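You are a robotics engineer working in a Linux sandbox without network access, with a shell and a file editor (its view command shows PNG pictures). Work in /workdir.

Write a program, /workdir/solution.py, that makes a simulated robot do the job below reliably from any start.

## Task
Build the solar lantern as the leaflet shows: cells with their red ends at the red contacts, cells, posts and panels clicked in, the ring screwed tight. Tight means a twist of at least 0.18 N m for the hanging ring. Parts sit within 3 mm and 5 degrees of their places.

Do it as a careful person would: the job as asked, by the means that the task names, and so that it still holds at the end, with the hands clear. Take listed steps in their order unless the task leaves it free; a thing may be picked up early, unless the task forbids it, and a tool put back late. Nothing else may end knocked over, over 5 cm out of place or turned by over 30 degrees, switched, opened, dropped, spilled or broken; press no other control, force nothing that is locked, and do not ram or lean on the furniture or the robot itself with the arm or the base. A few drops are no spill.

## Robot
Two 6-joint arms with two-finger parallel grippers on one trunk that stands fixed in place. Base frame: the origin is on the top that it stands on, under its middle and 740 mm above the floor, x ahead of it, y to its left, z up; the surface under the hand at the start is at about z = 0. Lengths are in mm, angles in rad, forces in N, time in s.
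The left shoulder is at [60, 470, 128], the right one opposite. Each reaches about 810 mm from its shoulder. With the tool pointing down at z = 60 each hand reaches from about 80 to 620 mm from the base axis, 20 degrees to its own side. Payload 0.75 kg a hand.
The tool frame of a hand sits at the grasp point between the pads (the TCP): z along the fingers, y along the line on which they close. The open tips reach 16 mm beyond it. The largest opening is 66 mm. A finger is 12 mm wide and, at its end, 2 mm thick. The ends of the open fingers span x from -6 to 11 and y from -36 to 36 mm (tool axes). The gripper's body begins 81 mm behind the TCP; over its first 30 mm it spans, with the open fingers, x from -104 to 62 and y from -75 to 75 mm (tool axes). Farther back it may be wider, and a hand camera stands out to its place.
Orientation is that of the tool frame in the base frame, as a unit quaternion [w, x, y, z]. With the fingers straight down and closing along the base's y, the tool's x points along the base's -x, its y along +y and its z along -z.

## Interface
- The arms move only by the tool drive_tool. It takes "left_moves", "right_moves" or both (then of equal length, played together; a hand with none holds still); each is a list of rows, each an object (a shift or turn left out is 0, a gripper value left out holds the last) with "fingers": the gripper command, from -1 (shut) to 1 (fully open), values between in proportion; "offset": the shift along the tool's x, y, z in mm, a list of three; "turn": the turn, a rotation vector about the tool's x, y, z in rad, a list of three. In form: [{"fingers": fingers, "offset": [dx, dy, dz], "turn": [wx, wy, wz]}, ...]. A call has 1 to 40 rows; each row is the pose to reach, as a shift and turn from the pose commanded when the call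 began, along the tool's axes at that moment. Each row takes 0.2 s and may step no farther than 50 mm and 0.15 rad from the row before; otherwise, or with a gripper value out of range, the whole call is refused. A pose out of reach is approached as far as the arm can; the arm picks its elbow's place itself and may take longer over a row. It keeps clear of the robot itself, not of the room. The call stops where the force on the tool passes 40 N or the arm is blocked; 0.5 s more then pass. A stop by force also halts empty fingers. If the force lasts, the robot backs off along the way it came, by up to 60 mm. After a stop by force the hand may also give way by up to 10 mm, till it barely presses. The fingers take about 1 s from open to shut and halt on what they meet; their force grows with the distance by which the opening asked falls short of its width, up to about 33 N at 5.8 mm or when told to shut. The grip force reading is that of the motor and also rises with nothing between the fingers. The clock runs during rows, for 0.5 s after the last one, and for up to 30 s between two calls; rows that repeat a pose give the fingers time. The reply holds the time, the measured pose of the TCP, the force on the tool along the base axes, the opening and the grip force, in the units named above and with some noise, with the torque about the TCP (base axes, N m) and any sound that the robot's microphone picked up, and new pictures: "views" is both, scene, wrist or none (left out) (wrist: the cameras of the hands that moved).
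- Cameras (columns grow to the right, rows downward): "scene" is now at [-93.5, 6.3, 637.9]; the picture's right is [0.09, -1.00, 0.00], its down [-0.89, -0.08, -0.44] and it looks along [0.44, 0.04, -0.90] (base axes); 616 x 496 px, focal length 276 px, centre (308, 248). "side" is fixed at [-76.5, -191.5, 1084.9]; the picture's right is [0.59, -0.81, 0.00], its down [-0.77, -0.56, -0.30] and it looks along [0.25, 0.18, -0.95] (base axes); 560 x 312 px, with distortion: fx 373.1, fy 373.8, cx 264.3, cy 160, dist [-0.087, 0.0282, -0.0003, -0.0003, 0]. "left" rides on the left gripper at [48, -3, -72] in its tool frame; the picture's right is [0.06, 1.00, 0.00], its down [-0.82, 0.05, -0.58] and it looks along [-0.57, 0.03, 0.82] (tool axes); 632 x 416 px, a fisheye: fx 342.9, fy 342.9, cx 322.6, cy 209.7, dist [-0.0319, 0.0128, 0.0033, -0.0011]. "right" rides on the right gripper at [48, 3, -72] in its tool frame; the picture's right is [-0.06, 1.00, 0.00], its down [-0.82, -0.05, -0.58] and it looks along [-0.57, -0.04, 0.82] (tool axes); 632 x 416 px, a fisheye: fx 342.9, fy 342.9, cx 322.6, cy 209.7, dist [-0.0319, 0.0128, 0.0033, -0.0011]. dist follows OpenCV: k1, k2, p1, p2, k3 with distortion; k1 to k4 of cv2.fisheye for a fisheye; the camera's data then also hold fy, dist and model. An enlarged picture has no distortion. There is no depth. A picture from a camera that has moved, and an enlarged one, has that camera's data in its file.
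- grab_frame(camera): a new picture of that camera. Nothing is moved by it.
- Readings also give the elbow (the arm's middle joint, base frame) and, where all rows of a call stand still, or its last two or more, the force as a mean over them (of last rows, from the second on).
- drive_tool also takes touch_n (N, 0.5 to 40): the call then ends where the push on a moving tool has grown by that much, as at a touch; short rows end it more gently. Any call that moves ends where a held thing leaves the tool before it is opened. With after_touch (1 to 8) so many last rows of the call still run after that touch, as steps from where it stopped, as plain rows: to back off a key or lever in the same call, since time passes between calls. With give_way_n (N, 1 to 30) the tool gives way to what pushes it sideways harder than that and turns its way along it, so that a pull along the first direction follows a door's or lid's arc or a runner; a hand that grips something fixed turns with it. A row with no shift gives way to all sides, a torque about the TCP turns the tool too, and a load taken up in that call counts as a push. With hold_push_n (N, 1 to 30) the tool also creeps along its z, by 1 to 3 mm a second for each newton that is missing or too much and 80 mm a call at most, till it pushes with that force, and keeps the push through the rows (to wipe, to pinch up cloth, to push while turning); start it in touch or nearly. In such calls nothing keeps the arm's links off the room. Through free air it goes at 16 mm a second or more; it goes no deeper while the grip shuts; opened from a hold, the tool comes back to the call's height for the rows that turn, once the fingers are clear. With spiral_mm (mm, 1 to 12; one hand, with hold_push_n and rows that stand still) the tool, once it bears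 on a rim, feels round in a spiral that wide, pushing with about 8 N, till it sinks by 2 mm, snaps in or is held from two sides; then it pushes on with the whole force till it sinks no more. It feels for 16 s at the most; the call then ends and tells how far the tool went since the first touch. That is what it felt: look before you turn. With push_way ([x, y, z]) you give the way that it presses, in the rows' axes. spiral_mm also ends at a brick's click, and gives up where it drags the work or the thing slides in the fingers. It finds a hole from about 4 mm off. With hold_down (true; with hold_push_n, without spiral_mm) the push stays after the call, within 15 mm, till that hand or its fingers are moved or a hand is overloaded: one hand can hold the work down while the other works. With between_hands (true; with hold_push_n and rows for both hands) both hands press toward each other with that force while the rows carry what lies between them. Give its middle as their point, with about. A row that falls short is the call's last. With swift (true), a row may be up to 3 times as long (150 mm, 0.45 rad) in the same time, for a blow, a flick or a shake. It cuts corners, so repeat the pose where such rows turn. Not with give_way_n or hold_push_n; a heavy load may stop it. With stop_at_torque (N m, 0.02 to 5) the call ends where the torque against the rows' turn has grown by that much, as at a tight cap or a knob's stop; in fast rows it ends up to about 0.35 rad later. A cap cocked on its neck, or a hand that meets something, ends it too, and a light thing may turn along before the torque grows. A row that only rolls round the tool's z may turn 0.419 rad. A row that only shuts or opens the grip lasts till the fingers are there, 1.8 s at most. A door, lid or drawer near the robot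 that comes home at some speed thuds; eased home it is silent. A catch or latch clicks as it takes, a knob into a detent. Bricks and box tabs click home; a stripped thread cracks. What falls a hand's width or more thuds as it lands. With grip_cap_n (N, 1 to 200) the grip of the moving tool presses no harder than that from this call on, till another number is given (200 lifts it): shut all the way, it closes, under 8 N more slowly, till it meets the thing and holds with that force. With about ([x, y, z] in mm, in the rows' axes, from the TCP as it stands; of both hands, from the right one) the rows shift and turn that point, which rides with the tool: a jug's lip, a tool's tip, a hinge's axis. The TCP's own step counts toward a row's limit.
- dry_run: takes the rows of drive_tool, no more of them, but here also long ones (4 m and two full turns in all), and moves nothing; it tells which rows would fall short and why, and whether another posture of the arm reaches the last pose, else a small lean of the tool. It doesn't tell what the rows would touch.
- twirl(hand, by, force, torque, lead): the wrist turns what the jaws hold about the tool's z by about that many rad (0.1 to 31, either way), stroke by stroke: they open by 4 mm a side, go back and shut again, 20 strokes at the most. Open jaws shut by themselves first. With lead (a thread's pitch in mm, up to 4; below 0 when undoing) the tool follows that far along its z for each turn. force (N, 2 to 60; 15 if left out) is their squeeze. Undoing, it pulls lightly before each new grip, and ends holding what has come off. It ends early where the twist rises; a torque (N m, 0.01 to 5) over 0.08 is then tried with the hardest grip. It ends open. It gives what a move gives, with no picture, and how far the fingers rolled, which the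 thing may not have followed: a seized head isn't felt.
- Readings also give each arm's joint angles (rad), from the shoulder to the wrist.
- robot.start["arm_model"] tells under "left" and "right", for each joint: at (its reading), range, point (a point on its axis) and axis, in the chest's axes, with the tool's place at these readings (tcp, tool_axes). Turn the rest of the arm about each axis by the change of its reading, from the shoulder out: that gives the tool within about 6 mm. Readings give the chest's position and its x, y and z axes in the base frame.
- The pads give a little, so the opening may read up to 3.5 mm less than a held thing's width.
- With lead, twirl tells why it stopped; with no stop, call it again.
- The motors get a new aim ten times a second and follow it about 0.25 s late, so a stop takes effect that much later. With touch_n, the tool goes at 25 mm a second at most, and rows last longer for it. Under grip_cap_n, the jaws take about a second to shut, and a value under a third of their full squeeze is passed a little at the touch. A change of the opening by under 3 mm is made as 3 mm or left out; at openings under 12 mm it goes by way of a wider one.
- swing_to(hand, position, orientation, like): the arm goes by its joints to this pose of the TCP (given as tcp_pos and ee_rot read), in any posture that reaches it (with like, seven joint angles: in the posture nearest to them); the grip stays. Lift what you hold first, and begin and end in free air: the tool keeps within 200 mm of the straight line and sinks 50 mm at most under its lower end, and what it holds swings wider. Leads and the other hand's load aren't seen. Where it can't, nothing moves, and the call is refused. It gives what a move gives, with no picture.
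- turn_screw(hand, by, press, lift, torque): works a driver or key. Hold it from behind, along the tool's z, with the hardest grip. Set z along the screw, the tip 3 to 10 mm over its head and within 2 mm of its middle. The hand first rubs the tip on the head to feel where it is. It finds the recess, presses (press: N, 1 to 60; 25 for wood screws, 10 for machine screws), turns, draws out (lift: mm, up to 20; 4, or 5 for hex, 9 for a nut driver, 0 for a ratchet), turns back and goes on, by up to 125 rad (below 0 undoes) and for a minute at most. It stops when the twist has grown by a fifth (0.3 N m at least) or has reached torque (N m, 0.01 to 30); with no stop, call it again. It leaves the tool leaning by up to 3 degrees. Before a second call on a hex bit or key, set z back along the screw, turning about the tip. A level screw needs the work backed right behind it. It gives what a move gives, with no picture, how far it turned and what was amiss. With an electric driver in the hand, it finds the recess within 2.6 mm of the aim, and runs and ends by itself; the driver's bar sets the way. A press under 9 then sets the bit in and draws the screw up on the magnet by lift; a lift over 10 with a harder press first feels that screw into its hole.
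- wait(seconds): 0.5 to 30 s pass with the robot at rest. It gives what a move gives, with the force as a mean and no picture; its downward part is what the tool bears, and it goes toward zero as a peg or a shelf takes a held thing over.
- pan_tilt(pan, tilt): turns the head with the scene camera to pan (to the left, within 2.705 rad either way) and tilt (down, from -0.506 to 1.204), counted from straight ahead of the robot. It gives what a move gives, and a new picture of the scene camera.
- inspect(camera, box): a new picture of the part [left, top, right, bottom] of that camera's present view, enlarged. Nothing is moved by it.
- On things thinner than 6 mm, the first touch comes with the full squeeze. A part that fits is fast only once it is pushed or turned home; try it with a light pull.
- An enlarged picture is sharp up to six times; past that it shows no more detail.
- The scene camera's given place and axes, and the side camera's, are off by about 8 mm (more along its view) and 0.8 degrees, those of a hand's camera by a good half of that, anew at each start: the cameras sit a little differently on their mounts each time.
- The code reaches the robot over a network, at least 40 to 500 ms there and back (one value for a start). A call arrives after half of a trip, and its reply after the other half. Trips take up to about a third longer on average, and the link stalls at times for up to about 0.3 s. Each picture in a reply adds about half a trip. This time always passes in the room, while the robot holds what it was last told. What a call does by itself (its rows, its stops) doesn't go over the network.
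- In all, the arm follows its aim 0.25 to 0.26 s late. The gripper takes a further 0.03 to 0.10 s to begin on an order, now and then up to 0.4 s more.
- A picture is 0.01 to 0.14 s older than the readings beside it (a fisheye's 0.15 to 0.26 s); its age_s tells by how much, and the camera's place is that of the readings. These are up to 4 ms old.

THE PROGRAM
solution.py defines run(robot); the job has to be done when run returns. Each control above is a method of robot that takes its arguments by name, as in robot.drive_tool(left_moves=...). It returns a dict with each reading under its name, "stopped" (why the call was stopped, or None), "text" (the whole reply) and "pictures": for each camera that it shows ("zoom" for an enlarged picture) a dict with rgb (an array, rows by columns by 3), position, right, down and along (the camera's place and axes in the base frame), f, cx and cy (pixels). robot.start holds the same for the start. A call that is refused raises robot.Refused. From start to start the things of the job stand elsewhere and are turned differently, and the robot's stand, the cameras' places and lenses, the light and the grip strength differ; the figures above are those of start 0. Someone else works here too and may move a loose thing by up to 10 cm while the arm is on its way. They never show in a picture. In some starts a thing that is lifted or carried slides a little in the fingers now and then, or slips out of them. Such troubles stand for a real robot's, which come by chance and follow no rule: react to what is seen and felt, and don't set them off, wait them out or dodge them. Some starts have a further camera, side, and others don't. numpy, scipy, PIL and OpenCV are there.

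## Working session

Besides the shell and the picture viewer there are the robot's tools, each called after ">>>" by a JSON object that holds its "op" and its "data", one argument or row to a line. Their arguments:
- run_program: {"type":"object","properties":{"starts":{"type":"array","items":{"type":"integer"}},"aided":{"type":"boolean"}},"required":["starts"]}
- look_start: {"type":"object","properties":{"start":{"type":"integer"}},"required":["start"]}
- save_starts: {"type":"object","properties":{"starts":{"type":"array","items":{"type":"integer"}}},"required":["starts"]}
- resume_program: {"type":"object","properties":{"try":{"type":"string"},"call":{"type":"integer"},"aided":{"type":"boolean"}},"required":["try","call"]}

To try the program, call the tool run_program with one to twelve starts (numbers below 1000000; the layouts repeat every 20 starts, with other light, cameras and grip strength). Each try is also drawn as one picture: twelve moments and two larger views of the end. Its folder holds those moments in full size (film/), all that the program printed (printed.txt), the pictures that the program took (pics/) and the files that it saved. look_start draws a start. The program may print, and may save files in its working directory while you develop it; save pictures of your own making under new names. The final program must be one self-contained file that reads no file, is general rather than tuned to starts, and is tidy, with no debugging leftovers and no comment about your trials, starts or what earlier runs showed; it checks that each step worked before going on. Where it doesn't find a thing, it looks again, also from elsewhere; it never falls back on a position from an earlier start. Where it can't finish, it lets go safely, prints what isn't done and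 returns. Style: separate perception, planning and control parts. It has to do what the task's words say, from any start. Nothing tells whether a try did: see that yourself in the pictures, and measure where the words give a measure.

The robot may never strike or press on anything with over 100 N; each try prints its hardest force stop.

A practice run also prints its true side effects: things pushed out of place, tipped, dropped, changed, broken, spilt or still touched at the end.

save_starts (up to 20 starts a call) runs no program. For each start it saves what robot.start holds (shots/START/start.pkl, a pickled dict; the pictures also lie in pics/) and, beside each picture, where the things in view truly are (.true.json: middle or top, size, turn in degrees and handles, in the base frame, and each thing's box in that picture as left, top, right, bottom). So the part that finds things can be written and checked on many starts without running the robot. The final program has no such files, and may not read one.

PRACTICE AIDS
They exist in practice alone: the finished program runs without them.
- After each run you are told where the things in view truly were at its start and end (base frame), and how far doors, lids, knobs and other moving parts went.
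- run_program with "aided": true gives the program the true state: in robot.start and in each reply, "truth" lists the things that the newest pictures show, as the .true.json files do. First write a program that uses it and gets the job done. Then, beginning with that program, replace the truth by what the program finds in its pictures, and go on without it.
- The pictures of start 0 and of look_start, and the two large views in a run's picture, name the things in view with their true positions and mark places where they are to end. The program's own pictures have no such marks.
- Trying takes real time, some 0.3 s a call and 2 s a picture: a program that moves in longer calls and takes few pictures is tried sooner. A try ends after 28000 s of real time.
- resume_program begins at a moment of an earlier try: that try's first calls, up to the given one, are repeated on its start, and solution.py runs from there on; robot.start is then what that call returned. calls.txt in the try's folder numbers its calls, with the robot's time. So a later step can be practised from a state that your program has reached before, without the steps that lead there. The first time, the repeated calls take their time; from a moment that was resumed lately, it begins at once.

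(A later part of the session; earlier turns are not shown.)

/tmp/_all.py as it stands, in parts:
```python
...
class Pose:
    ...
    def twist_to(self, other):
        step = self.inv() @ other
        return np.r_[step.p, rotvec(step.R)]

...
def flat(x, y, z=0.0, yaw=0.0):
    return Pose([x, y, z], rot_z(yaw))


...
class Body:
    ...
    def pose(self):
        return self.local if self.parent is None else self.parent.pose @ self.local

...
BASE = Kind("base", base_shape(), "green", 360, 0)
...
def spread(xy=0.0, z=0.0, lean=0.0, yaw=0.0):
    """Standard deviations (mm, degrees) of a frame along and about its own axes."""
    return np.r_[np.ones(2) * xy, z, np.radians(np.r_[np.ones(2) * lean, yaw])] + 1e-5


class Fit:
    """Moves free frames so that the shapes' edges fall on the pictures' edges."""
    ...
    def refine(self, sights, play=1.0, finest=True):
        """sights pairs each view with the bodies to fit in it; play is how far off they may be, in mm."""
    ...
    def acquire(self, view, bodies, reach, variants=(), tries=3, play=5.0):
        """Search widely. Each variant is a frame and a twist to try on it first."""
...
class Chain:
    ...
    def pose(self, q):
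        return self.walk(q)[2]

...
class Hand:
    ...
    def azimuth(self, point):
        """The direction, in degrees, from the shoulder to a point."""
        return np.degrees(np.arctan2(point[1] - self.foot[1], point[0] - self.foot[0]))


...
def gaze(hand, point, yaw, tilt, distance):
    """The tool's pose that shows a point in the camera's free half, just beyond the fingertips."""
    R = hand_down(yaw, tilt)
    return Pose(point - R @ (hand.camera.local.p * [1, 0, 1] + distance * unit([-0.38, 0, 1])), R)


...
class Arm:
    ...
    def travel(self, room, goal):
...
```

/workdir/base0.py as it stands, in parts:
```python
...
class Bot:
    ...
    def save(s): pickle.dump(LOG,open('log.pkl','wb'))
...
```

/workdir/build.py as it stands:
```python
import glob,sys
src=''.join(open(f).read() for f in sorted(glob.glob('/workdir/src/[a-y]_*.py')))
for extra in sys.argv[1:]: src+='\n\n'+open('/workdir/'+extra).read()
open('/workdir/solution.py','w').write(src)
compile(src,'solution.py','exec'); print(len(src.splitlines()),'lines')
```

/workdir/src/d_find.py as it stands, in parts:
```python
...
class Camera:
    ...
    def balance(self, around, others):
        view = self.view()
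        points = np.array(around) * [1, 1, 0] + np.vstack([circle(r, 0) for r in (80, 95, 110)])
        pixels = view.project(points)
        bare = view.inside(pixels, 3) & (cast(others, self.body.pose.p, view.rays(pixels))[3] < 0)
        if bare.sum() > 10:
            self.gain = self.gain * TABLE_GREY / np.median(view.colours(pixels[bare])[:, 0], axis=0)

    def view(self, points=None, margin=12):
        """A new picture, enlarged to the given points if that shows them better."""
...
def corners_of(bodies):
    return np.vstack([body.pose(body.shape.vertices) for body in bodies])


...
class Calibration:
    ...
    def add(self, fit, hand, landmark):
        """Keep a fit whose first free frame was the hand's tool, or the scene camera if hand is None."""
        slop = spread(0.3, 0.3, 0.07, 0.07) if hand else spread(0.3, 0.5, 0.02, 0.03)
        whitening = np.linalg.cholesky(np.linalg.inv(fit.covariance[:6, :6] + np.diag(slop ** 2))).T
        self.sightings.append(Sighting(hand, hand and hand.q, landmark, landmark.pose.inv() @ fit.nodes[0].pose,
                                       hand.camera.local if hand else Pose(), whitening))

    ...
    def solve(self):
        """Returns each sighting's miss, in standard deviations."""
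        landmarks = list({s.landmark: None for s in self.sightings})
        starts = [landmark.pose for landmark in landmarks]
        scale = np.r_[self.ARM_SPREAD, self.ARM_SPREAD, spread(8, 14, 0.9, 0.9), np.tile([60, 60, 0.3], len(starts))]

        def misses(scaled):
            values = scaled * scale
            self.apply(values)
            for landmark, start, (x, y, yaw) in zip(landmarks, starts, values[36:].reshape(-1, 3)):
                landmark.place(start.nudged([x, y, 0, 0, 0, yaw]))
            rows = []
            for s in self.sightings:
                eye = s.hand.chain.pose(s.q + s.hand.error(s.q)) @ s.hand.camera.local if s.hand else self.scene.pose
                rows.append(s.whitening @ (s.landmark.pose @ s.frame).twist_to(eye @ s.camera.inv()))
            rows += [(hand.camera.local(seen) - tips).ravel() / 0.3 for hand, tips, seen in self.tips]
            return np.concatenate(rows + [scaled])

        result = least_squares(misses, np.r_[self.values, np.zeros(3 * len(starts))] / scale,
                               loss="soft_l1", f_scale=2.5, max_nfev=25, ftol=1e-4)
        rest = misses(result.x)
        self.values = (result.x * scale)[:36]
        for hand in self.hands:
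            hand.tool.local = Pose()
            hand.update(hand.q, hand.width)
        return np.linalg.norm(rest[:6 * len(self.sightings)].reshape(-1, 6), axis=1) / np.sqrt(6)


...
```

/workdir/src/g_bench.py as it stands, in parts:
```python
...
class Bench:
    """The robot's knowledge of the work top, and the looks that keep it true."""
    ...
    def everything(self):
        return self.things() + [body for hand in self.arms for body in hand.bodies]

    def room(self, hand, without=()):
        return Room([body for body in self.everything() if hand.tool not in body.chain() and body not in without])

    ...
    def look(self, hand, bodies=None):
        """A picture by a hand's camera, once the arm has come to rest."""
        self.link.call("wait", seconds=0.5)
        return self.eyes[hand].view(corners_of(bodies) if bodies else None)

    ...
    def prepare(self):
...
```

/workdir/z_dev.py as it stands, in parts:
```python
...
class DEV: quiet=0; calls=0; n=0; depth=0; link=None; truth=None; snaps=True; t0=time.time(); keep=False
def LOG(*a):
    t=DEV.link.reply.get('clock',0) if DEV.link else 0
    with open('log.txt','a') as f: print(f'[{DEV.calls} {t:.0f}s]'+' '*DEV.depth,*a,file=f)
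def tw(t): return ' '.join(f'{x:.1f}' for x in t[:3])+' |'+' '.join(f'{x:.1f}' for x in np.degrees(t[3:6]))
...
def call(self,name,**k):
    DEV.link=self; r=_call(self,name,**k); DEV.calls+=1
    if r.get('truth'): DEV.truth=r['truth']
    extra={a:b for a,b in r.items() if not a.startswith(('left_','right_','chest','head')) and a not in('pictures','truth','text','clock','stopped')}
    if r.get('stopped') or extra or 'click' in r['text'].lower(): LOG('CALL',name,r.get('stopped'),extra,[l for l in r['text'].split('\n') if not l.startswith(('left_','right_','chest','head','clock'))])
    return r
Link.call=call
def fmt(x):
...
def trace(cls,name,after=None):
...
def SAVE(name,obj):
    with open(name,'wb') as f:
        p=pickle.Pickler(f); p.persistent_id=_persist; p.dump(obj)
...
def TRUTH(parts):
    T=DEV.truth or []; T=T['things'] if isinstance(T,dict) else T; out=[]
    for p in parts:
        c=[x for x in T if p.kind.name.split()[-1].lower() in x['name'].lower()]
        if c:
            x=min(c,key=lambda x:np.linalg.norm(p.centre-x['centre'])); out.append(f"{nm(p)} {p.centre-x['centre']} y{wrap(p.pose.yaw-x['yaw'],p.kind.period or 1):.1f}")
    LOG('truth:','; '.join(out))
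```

```bash
cd /workdir && cut -c1-260 runs/009_start3/log.txt
```

```text
[0 0s] > travel Room (340.0,422.8,240.0 y170.5 l180.0)
[2 5s]  CALL drive_tool None {"left joints allow a turn about the tool's z of": [2.967, -2.967]} ["left joints allow a turn about the tool's z of: [2.967, -2.967]"]
[2 5s] < travel None miss -1.0 -0.9 -0.1 |-0.1 -0.3 -0.4
[2 5s] > travel Room (340.0,-423.2,240.0 y-170.5 l180.0)
[4 8s]  CALL drive_tool None {"right joints allow a turn about the tool's z of": [2.967, -2.967]} ["right joints allow a turn about the tool's z of: [2.967, -2.967]"]
[4 8s] < travel None miss -0.9 -0.3 0.5 |-0.1 0.2 0.4
[6 10s] CALL grab_frame None {'taken': ''} ['taken']
[7 10s] CALL inspect None {'3.57 times; it has an f, cx and cy of its own': ''} ['3.57 times; it has an f, cx and cy of its own']
[8 10s] CALL inspect None {'3.57 times; it has an f, cx and cy of its own': ''} ['3.57 times; it has an f, cx and cy of its own']
[9 10s] CALL inspect None {'3.57 times; it has an f, cx and cy of its own': ''} ['3.57 times; it has an f, cx and cy of its own']
[9 10s] found 3 of 3 [1, 2, 3] deck(99.0,-199.7,1.0 y-89.9 l0.7); base(201.6,37.5,-3.5 y-91.9 l1.1); roof(225.6,-200.2,-1.9 y-90.4 l1.6)
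[10 10s] CALL inspect None {'6.20 times; it has an f, cx and cy of its own': ''} ['6.20 times; it has an f, cx and cy of its own']
[10 10s] refine [4] deck 0.98/415 ; scene 0.3 -0.8 -0.5 |-0.1 -0.0 0.0
[11 10s] CALL inspect None {'6.20 times; it has an f, cx and cy of its own': ''} ['6.20 times; it has an f, cx and cy of its own']
[11 10s] refine [5] base 0.81/752 ; scene -2.0 -7.5 0.4 |-0.6 0.2 -0.0
[12 10s] CALL inspect None {'6.20 times; it has an f, cx and cy of its own': ''} ['6.20 times; it has an f, cx and cy of its own']
[12 10s] refine [6] roof 0.63/446 ; scene -10.7 -16.4 5.4 |-1.2 0.9 0.2
[12 10s] > solve
[12 10s] < solve [1.33 0.63 1.87] 
    [0. 0. 0. 0. 0. 0.] [0. 0. 0.] 0.0 0.0 0.0 |0.0 0.0 0.0
    [0. 0. 0. 0. 0. 0.] [0. 0. 0.] 0.0 0.0 0.0 |0.0 0.0 0.0 scene 1.1 0.8 -3.4 |-0.7 0.2 0.1
[14 33s] CALL grab_frame None {'taken': ''} ['taken']
[14 33s] acquire [7] finger 1.00/52, finger 1.00/51 ; left.cam -1.9 -4.1 -9.1 |0.1 -0.1 -0.1
[14 33s] > calibrate left base [[180,0,320],[130,20,300],[60,5,280],[0,25,240],[-10,-15,280],[-70,15,250]]
[14 33s]  > travel Room (175.0,88.1,244.7 y106.8 l180.0)
[15 39s]   CALL drive_tool None {"left joints allow a turn about the tool's z of": [2.967, -2.967]} ["left joints allow a turn about the tool's z of: [2.967, -2.967]"]
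[15 39s]  < travel None miss 0.6 -1.2 0.1 |-0.1 -0.1 0.5
[16 39s]  CALL grab_frame None {'taken': ''} ['taken']
[18 40s]  CALL grab_frame None {'taken': ''} ['taken']
[18 40s]  acquire [8] base 0.78/422 ; left.tool 10.7 -8.4 3.6 |1.9 2.5 -1.6
[20 42s]  CALL inspect None {'2.96 times; it has an f, cx and cy of its own': ''} ['2.96 times; it has an f, cx and cy of its own']
[20 42s]  refine [9] base 0.59/1086 ; left.tool 0.7 -0.1 -0.8 |0.1 -0.0 0.1
[20 42s]  > solve
[20 42s]  < solve [1.32 0.62 1.88 0.01] 
    [ 0.04 -0.22  0.89  2.01  1.65  1.48] [-0.05  0.14  0.06] -1.9 -3.9 -9.1 |0.1 -0.1 -0.1
    [ 0.  0. -0. -0.  0. -0.] [-0. -0.  0.] -0.0 0.0 -0.0 |0.0 0.0 -0.0 scene 1.9 -0.5 -2.8 |-0.7 0.3 0.3
[20 42s]  > travel Room (256.8,129.3,196.5 y56.9 l160.0)
[21 46s]   CALL drive_tool None {"left joints allow a turn about the tool's z of": [1.571, -4.363]} ["left joints allow a turn about the tool's z of: [1.571, -4.363]"]
[21 46s]  < travel None miss -0.2 0.9 -0.5 |-0.0 0.1 -0.1
[23 48s]  CALL grab_frame None {'taken': ''} ['taken']
[23 48s]  acquire [10] base 0.77/444 ; left.tool 2.9 -1.2 1.4 |-0.2 1.1 -0.1
[25 49s]  CALL inspect None {'2.23 times; it has an f, cx and cy of its own': ''} ['2.23 times; it has an f, cx and cy of its own']
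[25 49s]  refine [11] base 0.77/976 ; left.tool 2.2 -0.6 0.9 |-0.0 -0.5 -0.1
[25 49s]  > solve
[25 49s]  < solve [1.3  0.59 1.91 1.35 1.2 ] 
    [-0.54  3.18  0.31  1.54  1.22  0.42] [-11.49   0.39   0.74] -1.4 -3.4 -9.2 |0.4 -0.4 -0.3
    [-0. -0. -0.  0.  0.  0.] [ 0. -0. -0.] 0.0 -0.0 -0.0 |0.0 0.0 -0.0 scene 2.7 -5.7 -0.3 |-0.7 0.5 0.8
[25 49s]  > travel Room (256.8,15.1,202.2 y-12.5 l175.0)
[26 55s]   CALL drive_tool None {"left joints allow a turn about the tool's z of": [0.698, -5.236]} ["left joints allow a turn about the tool's z of: [0.698, -5.236]"]
[26 55s]  < travel None miss 1.6 -1.6 -2.6 |-0.1 -0.1 -0.0
[28 56s]  CALL grab_frame None {'taken': ''} ['taken']
[28 56s]  acquire [12] base 0.78/499 ; left.tool 4.7 2.9 12.1 |0.6 -1.8 -0.3
[30 58s]  CALL inspect None {'2.53 times; it has an f, cx and cy of its own': ''} ['2.53 times; it has an f, cx and cy of its own']
[30 58s]  refine [13] base 0.68/1039 ; left.tool -3.5 0.4 -1.2 |0.2 1.2 0.0
[30 58s]  > solve
[30 58s]  < solve [1.31 0.6  1.9  3.02 1.54 0.67] 
    [-0.04  0.08  0.83  1.48  0.74  1.27] [0.28 0.83 9.49] -1.2 -3.4 -9.3 |0.4 -0.4 -0.3
    [ 0. -0.  0. -0.  0.  0.] [-0.  0. -0.] 0.0 0.0 -0.0 |-0.0 0.0 -0.0 scene 4.7 -3.5 -1.3 |-0.7 0.4 0.5
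[30 58s]  > travel Room (222.6,-57.0,143.3 y-72.9 l155.0)
[30 58s]   ! travel there is no free route
[30 58s]  > travel Room (195.7,34.0,211.5 y-82.9 l165.0)
[31 64s]   CALL drive_tool None {"left joints allow a turn about the tool's z of": [3.665, -2.269]} ["left joints allow a turn about the tool's z of: [3.665, -2.269]"]
[32 69s]   CALL drive_tool None {"left joints allow a turn about the tool's z of": [5.934, 0.0]} ["left joints allow a turn about the tool's z of: [5.934, 0.0]"]
[32 69s]  < travel None miss -0.7 -0.0 0.6 |0.1 -0.4 0.4
[34 70s]  CALL grab_frame None {'taken': ''} ['taken']
[34 70s]  acquire [14] base 0.80/436 ; left.tool 2.5 0.9 -1.0 |-0.2 0.1 0.0
[36 72s]  CALL inspect None {'3.16 times; it has an f, cx and cy of its own': ''} ['3.16 times; it has an f, cx and cy of its own']
[36 72s]  refine [15] base 0.77/1421 ; left.tool 0.2 -0.3 0.0 |-0.0 -0.1 -0.0
[36 72s]  > solve
[36 72s]  < solve [1.3  0.6  1.9  2.23 2.73 0.65 1.55] 
    [-0.11  0.17  0.66  1.54  1.03  1.31] [ 0.66 -0.89  1.55] -1.3 -3.6 -9.4 |0.5 -0.4 -0.3
    [-0. -0.  0.  0. -0.  0.] [-0. -0.  0.] 0.0 -0.0 0.0 |-0.0 0.0 -0.0 scene 5.2 -4.4 -0.9 |-0.7 0.3 0.4
[36 72s]  > travel Room (140.4,-15.7,164.9 y-142.7 l165.0)
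[37 77s]   CALL drive_tool None {"left joints allow a turn about the tool's z of": [5.061, -0.873]} ["left joints allow a turn about the tool's z of: [5.061, -0.873]"]
[37 77s]  < travel None miss -0.2 0.3 -0.1 |0.2 -0.0 -0.1
[39 78s]  CALL grab_frame None {'taken': ''} ['taken']
[39 78s]  acquire [16] base 0.82/605 ; left.tool 3.6 0.3 -0.6 |0.2 -0.8 -0.0
[41 80s]  CALL inspect None {'1.79 times; it has an f, cx and cy of its own': ''} ['1.79 times; it has an f, cx and cy of its own']
[41 80s]  refine [17] base 0.74/949 ; left.tool -2.1 -0.2 -1.6 |0.0 1.0 0.1
[41 80s]  > solve
[41 80s]  < solve [1.3  0.6  1.91 2.38 2.57 1.38 0.9  2.02] 
    [-0.14  0.63  0.34  1.51  1.07  1.36] [-0.48 -0.27  4.9 ] -1.4 -3.8 -9.7 |0.5 -0.4 -0.3
    [-0. -0.  0.  0. -0.  0.] [-0. -0. -0.] -0.0 -0.0 0.0 |-0.0 0.0 0.0 scene 5.9 -5.3 -0.5 |-0.7 0.3 0.3
[41 80s]  > travel Room (191.8,31.6,201.2 y147.4 l170.0)
[42 85s]   CALL drive_tool None {"left joints allow a turn about the tool's z of": [3.665, -2.269]} ["left joints allow a turn about the tool's z of: [3.665, -2.269]"]
[42 85s]  < travel None miss 0.3 1.4 -1.0 |0.0 -0.0 -0.1
[44 86s]  CALL grab_frame None {'taken': ''} ['taken']
[44 86s]  acquire [18] base 0.84/502 ; left.tool -0.4 0.3 0.2 |-0.2 0.0 0.0
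[46 88s]  CALL inspect None {'2.71 times; it has an f, cx and cy of its own': ''} ['2.71 times; it has an f, cx and cy of its own']
[46 88s]  refine [19] base 0.82/1597 ; left.tool -1.0 -0.1 -0.6 |0.1 0.5 0.0
[46 88s]  > solve
[46 88s]  < solve [1.3  0.6  1.91 2.23 2.88 1.41 0.87 2.28 1.4 ] 
    [-0.16  0.57  0.27  1.51  1.13  1.37] [-0.22 -0.02  5.1 ] -1.4 -3.5 -9.6 |0.6 -0.4 -0.3
    [-0. -0.  0.  0.  0. -0.] [-0. -0. -0.] -0.0 -0.0 -0.0 |0.0 -0.0 -0.0 scene 5.9 -5.3 -0.5 |-0.7 0.3 0.3
[46 88s]  > travel Room (178.2,92.1,109.7 y107.4 l150.0)
[47 93s]   CALL drive_tool None {"left joints allow a turn about the tool's z of": [2.967, -2.967]} ["left joints allow a turn about the tool's z of: [2.967, -2.967]"]
[47 93s]  < travel None miss -1.9 -0.9 1.4 |-0.2 -0.5 0.5
[49 94s]  CALL grab_frame None {'taken': ''} ['taken']
[49 94s]  acquire [20] base 0.69/563 ; left.tool 0.4 -1.9 -1.3 |0.2 -0.7 0.3
[51 96s]  CALL inspect None {'1.31 times; it has an f, cx and cy of its own': ''} ['1.31 times; it has an f, cx and cy of its own']
[51 96s]  refine [21] base 0.73/877 ; left.tool 0.2 -0.1 0.2 |0.0 0.0 0.0
[51 96s]  > solve
[51 96s]  < solve [1.3  0.6  1.92 2.16 2.73 1.37 1.14 2.23 1.96 2.82] 
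    [-0.23  0.09  0.37  1.45  0.92  1.55] [ 0.69  1.72 -4.99] -1.5 -3.7 -9.9 |0.5 -0.4 -0.3
    [-0.  0. -0.  0.  0. -0.] [ 0. -0.  0.] 0.0 -0.0 0.0 |-0.0 0.0 -0.0 scene 6.5 -6.2 -0.0 |-0.7 0.2 0.1
[51 96s] > travel Room (340.0,422.8,240.0 y170.5 l180.0)
[52 102s]  CALL drive_tool None {"left joints allow a turn about the tool's z of": [2.967, -2.967]} ["left joints allow a turn about the tool's z of: [2.967, -2.967]"]
[52 102s] < travel None miss -0.9 -0.2 -2.5 |0.2 -0.5 0.7
[54 103s] CALL grab_frame None {'taken': ''} ['taken']
[54 103s] acquire [22] finger 1.00/51, finger 1.00/50 ; right.cam 0.7 1.5 -5.3 |-0.3 -0.0 0.0
[54 103s] > calibrate right base [[180,0,320],[130,20,300],[60,5,280],[0,25,240],[-10,-15,280],[-70,15,250]]
[54 103s]  > travel Room (181.8,-34.2,243.7 y-105.6 l180.0)
[55 109s]   CALL drive_tool None {"right joints allow a turn about the tool's z of": [2.967, -2.967]} ["right joints allow a turn about the tool's z of: [2.967, -2.967]"]
[55 109s]  < travel None miss 0.1 0.4 -1.0 |0.2 -0.3 -0.2
[56 109s]  CALL grab_frame None {'taken': ''} ['taken']
[58 111s]  CALL grab_frame None {'taken': ''} ['taken']
[58 111s]  acquire [23] base 0.73/366 ; right.tool 6.1 -3.2 3.9 |0.4 1.5 -2.4
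[60 112s]  CALL inspect None {'3.11 times; it has an f, cx and cy of its own': ''} ['3.11 times; it has an f, cx and cy of its own']
[60 112s]  refine [24] base 0.69/1250 ; right.tool 0.1 0.1 1.1 |0.1 -0.0 0.1
[60 112s]  > solve
[60 112s]  < solve [1.3  0.6  1.92 2.16 2.74 1.38 1.14 2.23 1.95 2.83 0.04] 
    [-0.18  0.08  0.38  1.45  0.92  1.55] [ 0.7   1.7  -5.08] -1.5 -3.7 -9.9 |0.5 -0.4 -0.3
    [-0.11 -0.62  1.95 -0.54 -0.05 -2.41] [-0.18  0.29 -0.  ] 0.7 1.8 -5.3 |-0.1 -0.0 0.0 scene 6.4 -5.8 -0.2 |-0.7 0.2 0.1
[60 112s]  > travel Room (85.9,-23.1,192.8 y-155.6 l160.0)
[61 118s]   CALL drive_tool None {"right joints allow a turn about the tool's z of": [1.745, -2.094]} ["right joints allow a turn about the tool's z of: [1.745, -2.094]"]
[61 118s]  < travel None miss -0.8 1.1 -1.3 |-0.5 -0.1 -0.2
[63 119s]  CALL grab_frame None {'taken': ''} ['taken']
[63 119s]  acquire [25] base 0.74/414 ; right.tool -2.9 3.4 -5.0 |-0.3 0.4 0.1
[65 121s]  CALL inspect None {'2.33 times; it has an f, cx and cy of its own': ''} ['2.33 times; it has an f, cx and cy of its own']
[65 121s]  refine [26] base 0.77/1096 ; right.tool 1.9 -0.2 2.2 |-0.0 -0.6 0.1
[65 121s]  > solve
[65 121s]  < solve [1.3  0.6  1.95 2.14 2.77 1.5  1.18 2.27 1.86 2.85 0.85 0.67] 
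    [-0.75 -0.06  0.57  1.45  0.89  1.51] [ 0.84  1.41 -6.49] -1.4 -3.7 -9.8 |0.5 -0.4 -0.3
    [-0.46 -2.09  1.12 -0.85  0.03 -3.26] [ 6.74 -0.63 -0.95] 0.2 2.3 -5.2 |0.2 0.2 0.2 scene 7.2 -9.9 1.7 |-0.7 -0.0 -0.4
[65 121s]  > travel Room (156.3,78.6,200.7 y134.1 l175.0)
[65 121s]   ! travel there is no free route
[65 121s]  > travel Room (229.4,122.5,139.0 y74.1 l155.0)
[65 121s]   ! travel there is no free route
[65 121s]  > travel Room (204.0,32.0,212.9 y64.1 l165.0)
[66 128s]   CALL drive_tool None {"right joints allow a turn about the tool's z of": [4.712, -1.222]} ["right joints allow a turn about the tool's z of: [4.712, -1.222]"]
[67 132s]   CALL drive_tool None {"right joints allow a turn about the tool's z of": [5.934, -0.175]} ["right joints allow a turn about the tool's z of: [5.934, -0.175]"]
[67 132s]  < travel None miss 1.8 -0.1 0.2 |0.1 0.2 -0.1
[69 133s]  CALL grab_frame None {'taken': ''} ['taken']
[69 133s]  acquire [27] base 0.77/415 ; right.tool 2.1 -2.0 0.1 |0.9 -0.7 -0.1
[71 134s]  CALL inspect None {'2.87 times; it has an f, cx and cy of its own': ''} ['2.87 times; it has an f, cx and cy of its own']
[71 134s]  refine [28] base 0.71/1176 ; right.tool -0.1 0.1 -0.7 |0.1 0.1 0.0
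[71 134s]  > solve
[71 134s]  < solve [1.31 0.6  1.91 2.15 2.81 1.54 1.19 2.31 1.85 2.89 2.56 1.08 0.79] 
    [-0.09 -0.1   0.6   1.45  0.89  1.51] [ 0.88  1.38 -6.75] -1.4 -3.7 -9.8 |0.5 -0.4 -0.3
    [ 0.1  -1.78  1.15 -0.54  0.48 -2.13] [ 5.66 -2.01 -5.61] 0.7 1.7 -5.3 |-0.0 -0.0 -0.0 scene 5.3 -4.9 -0.6 |-0.7 0.3 0.2
[71 134s]  > travel Room (277.1,35.0,162.4 y4.6 l165.0)
[71 134s]   ! travel there is no free route
[71 134s]  > travel Room (204.7,14.0,202.4 y-65.4 l170.0)
[72 142s]   CALL drive_tool None {"right joints allow a turn about the tool's z of": [3.665, -2.269]} ["right joints allow a turn about the tool's z of: [3.665, -2.269]"]
[72 142s]  < travel None miss -1.4 -0.6 2.3 |-0.0 -0.0 -0.0
[74 143s]  CALL grab_frame None {'taken': ''} ['taken']
[74 143s]  acquire [29] base 0.76/444 ; right.tool 1.7 1.8 -2.5 |0.1 -0.3 0.3
[76 144s]  CALL inspect None {'2.80 times; it has an f, cx and cy of its own': ''} ['2.80 times; it has an f, cx and cy of its own']
[76 144s]  refine [30] base 0.75/1341 ; right.tool 0.0 -0.2 -0.1 |-0.0 0.1 0.0
[76 144s]  > solve
[76 144s]  < solve [1.31 0.6  1.91 2.12 2.92 1.75 1.23 2.42 1.75 2.96 2.27 1.36 1.77 1.27] 
    [-0.11 -0.28  0.83  1.46  0.85  1.47] [ 1.07  1.06 -8.29] -1.4 -3.6 -9.8 |0.6 -0.4 -0.3
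    [ 0.2  -0.39  0.9  -0.64  0.69 -1.96] [  1.35  -1.71 -19.9 ] 0.7 1.5 -5.3 |-0.1 0.1 0.0 scene 4.6 -4.8 -0.7 |-0.7 0.3 0.2
[76 144s]  > travel Room (178.0,-42.3,105.7 y-105.4 l150.0)
[77 150s]   CALL drive_tool None {"right joints allow a turn about the tool's z of": [2.967, -2.967]} ["right joints allow a turn about the tool's z of: [2.967, -2.967]"]
[77 150s]  < travel None miss -2.9 -0.6 -2.1 |-0.0 -0.8 0.1
[79 151s]  CALL grab_frame None {'taken': ''} ['taken']
[79 151s]  acquire [31] base 0.70/551 ; right.tool 2.8 3.6 3.0 |-0.6 0.5 -0.7
[81 153s]  CALL inspect None {'1.31 times; it has an f, cx and cy of its own': ''} ['1.31 times; it has an f, cx and cy of its own']
[81 153s]  refine [32] base 0.76/847 ; right.tool -0.3 0.2 0.4 |0.1 0.0 0.2
[81 153s]  > solve
[81 153s]  < solve [1.31 0.6  1.9  2.12 2.98 1.84 1.24 2.47 1.71 3.   1.89 2.01 3.97 1.11 4.9 ] 
    [ 0.01 -0.36  0.91  1.46  0.84  1.46] [ 1.14  0.95 -8.82] -1.4 -3.6 -9.8 |0.6 -0.4 -0.3
    [ 0.47  0.57  1.36 -0.91  0.72 -1.59] [-1.47 -4.9  -4.4 ] 0.4 1.2 -5.3 |-0.1 0.3 0.2 scene 4.0 -3.9 -1.2 |-0.7 0.3 0.3
[81 153s] > calibrate right deck [[90,0,200],[0,10,160]]
[81 153s]  > travel Room (71.0,-204.6,136.2 y172.9 l180.0)
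[82 160s]   CALL drive_tool None {"right joints allow a turn about the tool's z of": [1.222, -4.712]} ["right joints allow a turn about the tool's z of: [1.222, -4.712]"]
[82 160s]  < travel None miss -0.6 -1.3 0.2 |0.4 -0.1 0.2
[84 161s]  CALL grab_frame None {'taken': ''} ['taken']
[84 161s]  acquire [33] deck 0.93/248 ; right.tool 2.9 1.3 2.3 |-0.2 0.0 -0.6
[86 162s]  CALL inspect None {'2.36 times; it has an f, cx and cy of its own': ''} ['2.36 times; it has an f, cx and cy of its own']
[86 162s]  refine [34] deck 0.97/678 ; right.tool -0.1 -0.4 -0.1 |-0.1 0.1 -0.0
[86 162s]  > solve
[86 162s]  < solve [1.86 1.02 1.88 2.13 2.86 1.65 1.21 2.36 1.79 2.93 2.07 2.6  4.86 1.24 4.52 2.55] 
    [-0.18 -0.2   0.72  1.46  0.87  1.49] [ 0.98  1.2  -7.6 ] -1.4 -3.6 -9.8 |0.6 -0.4 -0.3
    [ 0.29  0.77  1.35 -0.93  0.58 -2.02] [-2.34 -4.26 -6.49] 0.2 1.2 -5.0 |-0.0 0.3 0.2 scene 5.3 -6.1 -0.2 |-0.7 0.3 0.2
[86 162s]  > travel Room (99.1,-188.5,96.6 y82.1 l170.0)
[86 162s]   ! travel there is no free route
[86 162s] > calibrate right roof [[-90,0,170],[180,10,170]]
[86 162s]  > travel Room (230.8,-214.3,105.7 y-31.6 l180.0)
[87 170s]   CALL drive_tool None {"right joints allow a turn about the tool's z of": [4.538, -1.396]} ["right joints allow a turn about the tool's z of: [4.538, -1.396]"]
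[87 170s]  < travel None miss -1.1 1.5 0.5 |-0.6 -0.1 -0.1
[89 172s]  CALL grab_frame None {'taken': ''} ['taken']
[89 172s]  acquire [35] roof 0.44/160 ; right.tool 0.7 -1.9 4.9 |-0.5 -1.0 -0.2
[91 173s]  CALL inspect None {'1.61 times; it has an f, cx and cy of its own': ''} ['1.61 times; it has an f, cx and cy of its own']
[91 173s]  refine [36] roof 0.54/437 ; right.tool -0.2 0.1 -0.0 |0.3 0.1 -0.1
[91 173s]  > solve
[91 173s]  < solve [1.8  1.95 2.09 2.13 2.88 1.67 1.21 2.38 1.78 2.93 2.18 2.88 4.72 1.39 4.54 2.03 5.  ] 
    [-0.18 -0.22  0.75  1.46  0.86  1.48] [ 1.    1.17 -7.78] -1.4 -3.6 -9.8 |0.6 -0.4 -0.3
    [ 0.29  1.01  1.9  -0.91  0.58 -2.04] [-3.08 -7.9  -8.58] 0.1 1.1 -4.9 |-0.1 0.3 0.2 scene 5.8 -6.1 -0.3 |-0.7 0.3 0.3
[91 173s]  > travel Room (207.0,-231.7,102.6 y-121.6 l170.0)
[92 180s]   CALL drive_tool None {"right joints allow a turn about the tool's z of": [2.967, -2.967]} ["right joints allow a turn about the tool's z of: [2.967, -2.967]"]
[92 180s]  < travel None miss -0.2 0.5 0.3 |0.1 -0.1 0.0
[94 181s]  CALL grab_frame None {'taken': ''} ['taken']
[94 181s]  acquire [37] roof 0.68/279 ; right.tool 1.5 -0.0 3.2 |-0.5 0.8 0.3
[96 183s]  CALL inspect None {'1.68 times; it has an f, cx and cy of its own': ''} ['1.68 times; it has an f, cx and cy of its own']
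[96 183s]  refine [38] roof 0.67/745 ; right.tool -0.5 -0.8 -0.7 |-0.3 0.4 0.0
[96 183s]  > solve
[96 183s]  < solve [1.82 1.55 1.96 2.13 2.85 1.62 1.2  2.35 1.81 2.92 2.17 3.14 4.9  2.13 4.6  2.36 4.81 5.18] 
    [-0.17 -0.18  0.7   1.46  0.87  1.49] [ 0.95  1.24 -7.41] -1.4 -3.6 -9.8 |0.5 -0.4 -0.3
    [ 0.28  1.24  1.67 -0.91  0.57 -2.04] [-3.95 -6.17 -7.69] -0.0 1.1 -4.9 |-0.0 0.4 0.3 scene 5.8 -6.2 -0.3 |-0.7 0.3 0.2
[96 183s] > travel Room (340.0,-423.2,240.0 y-170.5 l180.0)
[97 189s]  CALL drive_tool None {"right joints allow a turn about the tool's z of": [2.967, -2.967]} ["right joints allow a turn about the tool's z of: [2.967, -2.967]"]
[97 189s] < travel None miss 0.5 0.1 0.4 |0.1 -0.2 -0.5
[98 189s] CALL grab_frame None {'taken': ''} ['taken']
[98 189s] truth: deck [-8.86  0.55 -7.06] y-0.2; base [-8.63  1.73 -3.01] y-0.0; roof [-9.33  0.72 -7.49] y-0.5
[98 189s] real 143.90300512313843
```

```bash
cd /workdir && cat > ov.py <<'E'
import sys,numpy as np,cv2
from PIL import Image
run=sys.argv[1]; ns=[]; cols=3; scale=1
for a in sys.argv[2:]:
    if a.startswith('c'): cols=int(a[1:])
    elif a.startswith('s'): scale=float(a[1:])
    elif '-' in a: x,y=map(int,a.split('-')); ns+=list(range(x,y+1))
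    else: ns.append(int(a))
import glob
d=glob.glob(f'/workdir/runs/{run}*')[0] if not run.startswith('/') else run
ims=[np.array(Image.open(f'{d}/o/{n:04d}.jpg')) for n in ns]
if scale!=1: ims=[cv2.resize(i,None,fx=scale,fy=scale,interpolation=cv2.INTER_AREA) for i in ims]
h=max(i.shape[0] for i in ims);w=max(i.shape[1] for i in ims)
W=np.zeros((h*((len(ims)+cols-1)//cols),w*min(cols,len(ims)),3),np.uint8)
for k,i in enumerate(ims): W[h*(k//cols):h*(k//cols)+i.shape[0],w*(k%cols):w*(k%cols)+i.shape[1]]=i
Image.fromarray(W).save('/workdir/v/a.png')
E
python3 ov.py 009_start3 5 12 13 17 21 36
```

```text
(no output)
```

View /workdir/v/a.png

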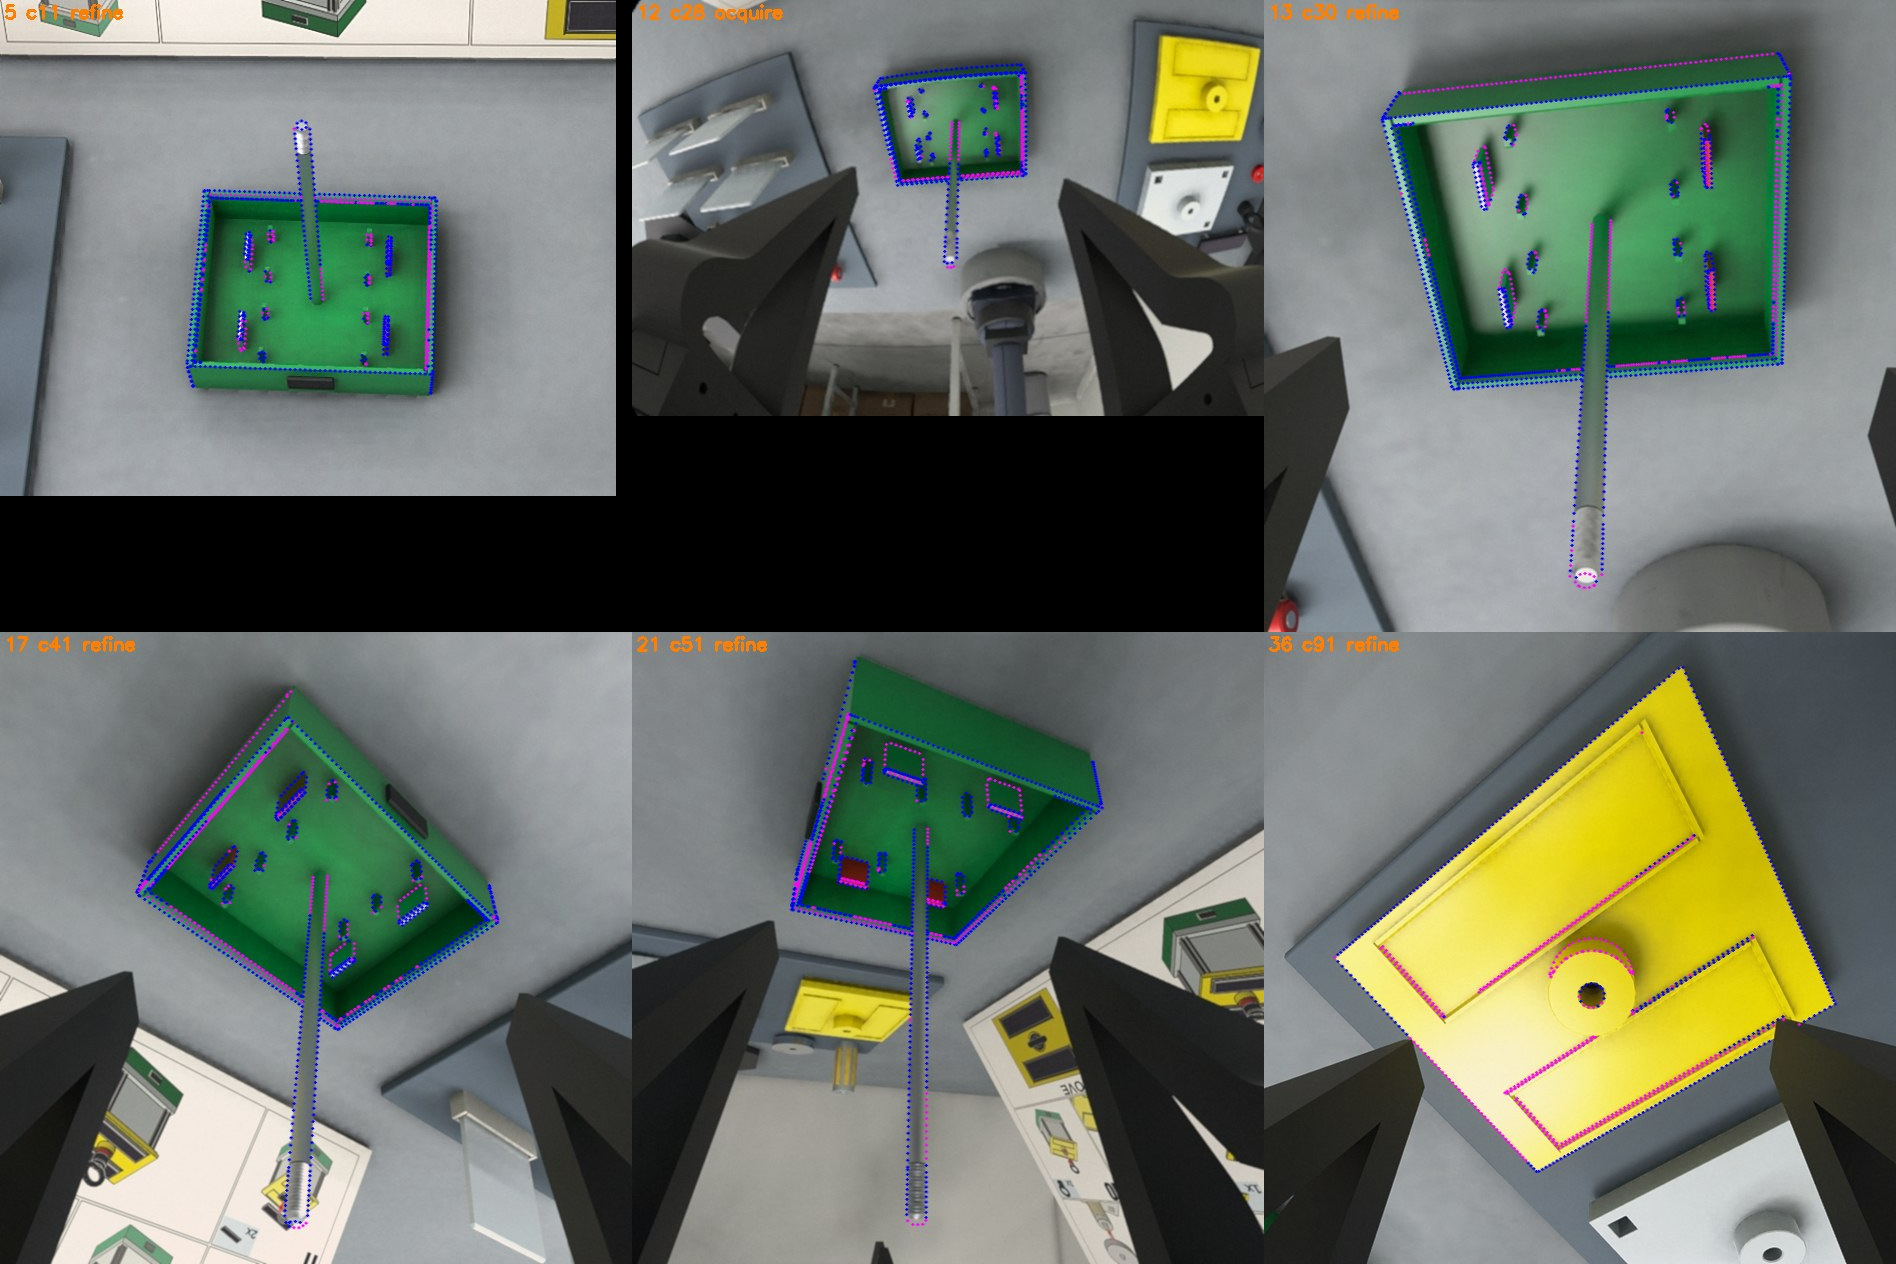

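```bash
cd /workdir && python3 - <<'E'
import re
s=open('z_dev.py').read()
s=s.replace("""    extra={a:b for a,b in r.items() if not a.startswith(('left_','right_','chest','head')) and a not in('pictures','truth','text','clock','stopped')}
    if r.get('stopped') or extra or 'click' in r['text'].lower(): LOG('CALL',name,r.get('stopped'),extra,[l for l in r['text'].split('\\n') if not l.startswith(('left_','right_','chest','head','clock'))])
""","""    extra=[l for l in r['text'].split('\\n') if l and not l.startswith(('left_','right_','chest','head','clock','taken')) and 'joints allow' not in l and 'cy of its own' not in l]
    if r.get('stopped') or extra: LOG('CALL',name,r.get('stopped'),extra)
""")
open('z_dev.py','w').write(s)
s=open('src/d_find.py').read()
s=s.replace("starts = [landmark.pose for landmark in landmarks]","starts = [flat(*part.pose.p[:2], part.kind.rest, part.pose.yaw) for part in landmarks]")
open('src/d_find.py','w').write(s)
E
cat > x_cal.py <<'E'
trace(Arm,'travel',lambda s,r,room,goal:'miss '+tw(goal.twist_to(s.hand.tool.pose)))
DATA=[]
def calibrate(self,hand,landmark,looks):
    if landmark.kind is BASE: looks=[(180,0,320),(150,25,300),(110,0,290),(60,-15,290),(0,-20,280),(0,-35,250),(-60,-20,280),(-110,10,250),(-150,-15,290),(180,35,200),(130,30,170),(-130,30,170),(90,20,180),(-90,20,180),(-20,-50,200),(180,0,320)]
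    else: looks=[(90,0,200),(0,-20,160),(-90,0,170),(180,10,170),(-150,-15,220)]
    for yaw,tilt,distance in looks:
        point=landmark.pose([0,0,25])
        try: self.arms[hand].travel(self.room(hand),gaze(hand,point,hand.azimuth(point)+yaw,tilt,distance))
        except Setback as e: LOG('skip',yaw,tilt,distance); continue
        known=sum(s.hand is hand for s in self.calibration.sightings)
        if known==0: self.eyes[hand].balance(point,self.everything())
        fit=Fit({hand.tool:spread(30,30,5,5)},self.everything()); whole=self.look(hand)
        fit.acquire(whole,[landmark],50 if known>1 else 110)
        zoom=self.look(hand,[landmark]); fit=Fit({hand.tool:spread(30,30,5,5)},self.everything()).refine([(zoom,[landmark])],2.0)
        DATA.append(dict(hand=hand,q=hand.q,way=self.arms[hand].way,aim=self.arms[hand].aim,landmark=landmark,whole=whole,zoom=zoom,look=(yaw,tilt,distance)))
        self.calibration.add(fit,hand,landmark); LOG(self.calibration.solve())
Bench.calibrate=calibrate
def run(robot):
    b=Bench(robot); b.prepare()
    for p in b.parts[:3]: DATA.append(dict(hand=None,landmark=p,zoom=b.scene.view(corners_of([p]))))
    TRUTH(b.parts); SAVE('bench.pkl',(b,DATA,DEV.truth)); LOG('real',time.time()-DEV.t0)
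E
python3 build.py z_dev.py x_cal.py
```

```text
1596 lines
```

>>> {"op": "run_program", "data": {
  "starts": [25,31],
  "aided": true
}}

```text
start 25: the program ran to its end; ended at 314 s after 171 calls; force stops 0; side effects: none; picture: runs/010_start25/film.png
truly, at the start (base frame, mm): lantern base middle [196.0, 21.0, 80.0], turned -101.0 degrees; lantern deck middle [105.0, -210.0, 22.0], turned -90.0 degrees; led column middle [255.0, -330.0, 36.0], turned -90.0 degrees; mirror cone middle [195.0, -330.0, 15.0], turned -90.0 degrees; wide frosted pane middle [220.0, 337.0, 50.0], turned -91.0 degrees; narrow frosted pane middle [218.0, 227.0, 50.0], turned -91.0 degrees; wide frosted pane middle [280.0, 336.0, 50.0], turned -91.0 degrees; narrow frosted pane middle [278.0, 226.0, 50.0], turned -91.0 degrees; lantern roof middle [230.0, -210.0, 20.0], turned -90.0 degrees; red seal middle [130.0, -330.0, 12.0], turned -90.0 degrees; lantern cell middle [58.0, 341.0, 20.0], turned -91.0 degrees; lantern cell middle [56.0, 231.0, 20.0], turned -91.0 degrees; corner post middle [139.0, 359.0, 55.0], turned -91.0 degrees; corner post middle [138.0, 309.0, 55.0], turned -91.0 degrees; corner post middle [137.0, 259.0, 55.0], turned -91.0 degrees; corner post middle [136.0, 209.0, 55.0], turned -91.0 degrees
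truly, at the end (base frame, mm): lantern base middle [196.0, 21.0, 80.0], turned -101.0 degrees; lantern deck middle [105.0, -210.0, 22.0], turned -90.0 degrees; led column middle [255.0, -330.0, 36.0], turned -90.0 degrees; mirror cone middle [195.0, -330.0, 15.0], turned -90.0 degrees; wide frosted pane middle [220.0, 337.0, 50.0], turned -91.0 degrees; narrow frosted pane middle [218.0, 227.0, 50.0], turned -91.0 degrees; wide frosted pane middle [280.0, 336.0, 50.0], turned -91.0 degrees; narrow frosted pane middle [278.0, 226.0, 50.0], turned -91.0 degrees; lantern roof middle [230.0, -210.0, 20.0], turned -90.0 degrees; red seal middle [130.0, -330.0, 12.0], turned -90.0 degrees; lantern cell middle [58.0, 341.0, 20.0], turned -91.0 degrees; lantern cell middle [56.0, 231.0, 20.0], turned -91.0 degrees; corner post middle [139.0, 359.0, 55.0], turned -91.0 degrees; corner post middle [138.0, 309.0, 55.0], turned -91.0 degrees; corner post middle [137.0, 259.0, 55.0], turned -91.0 degrees; corner post middle [136.0, 209.0, 55.0], turned -91.0 degrees

start 31: the program ran to its end; ended at 422 s after 194 calls; force stops 0; side effects: none; picture: runs/010_start31/film.png
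truly, at the start (base frame, mm): lantern base middle [214.0, -15.0, 80.0], turned -100.0 degrees; lantern deck middle [105.0, -210.0, 22.0], turned -90.0 degrees; led column middle [255.0, -330.0, 36.0], turned -90.0 degrees; mirror cone middle [195.0, -330.0, 15.0], turned -90.0 degrees; wide frosted pane middle [223.0, 336.0, 50.0], turned -86.0 degrees; narrow frosted pane middle [230.0, 226.0, 50.0], turned -86.0 degrees; wide frosted pane middle [282.0, 339.0, 50.0], turned -86.0 degrees; narrow frosted pane middle [289.0, 230.0, 50.0], turned -86.0 degrees; lantern roof middle [230.0, -210.0, 20.0], turned -90.0 degrees; red seal middle [130.0, -330.0, 12.0], turned -90.0 degrees; lantern cell middle [62.0, 325.0, 20.0], turned -86.0 degrees; lantern cell middle [69.0, 216.0, 20.0], turned -86.0 degrees; corner post middle [140.0, 350.0, 55.0], turned -86.0 degrees; corner post middle [143.0, 300.0, 55.0], turned -86.0 degrees; corner post middle [146.0, 251.0, 55.0], turned -86.0 degrees; corner post middle [150.0, 201.0, 55.0], turned -86.0 degrees
truly, at the end (base frame, mm): lantern base middle [214.0, -15.0, 80.0], turned -100.0 degrees; lantern deck middle [105.0, -210.0, 22.0], turned -90.0 degrees; led column middle [255.0, -330.0, 36.0], turned -90.0 degrees; mirror cone middle [195.0, -330.0, 15.0], turned -90.0 degrees; wide frosted pane middle [223.0, 336.0, 50.0], turned -86.0 degrees; narrow frosted pane middle [230.0, 226.0, 50.0], turned -86.0 degrees; wide frosted pane middle [282.0, 339.0, 50.0], turned -86.0 degrees; narrow frosted pane middle [289.0, 230.0, 50.0], turned -86.0 degrees; lantern roof middle [230.0, -210.0, 20.0], turned -90.0 degrees; red seal middle [130.0, -330.0, 12.0], turned -90.0 degrees; lantern cell middle [62.0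, 325.0, 20.0], turned -86.0 degrees; lantern cell middle [69.0, 216.0, 20.0], turned -86.0 degrees; corner post middle [140.0, 350.0, 55.0], turned -86.0 degrees; corner post middle [143.0, 300.0, 55.0], turned -86.0 degrees; corner post middle [146.0, 251.0, 55.0], turned -86.0 degrees; corner post middle [150.0, 201.0, 55.0], turned -86.0 degrees
```

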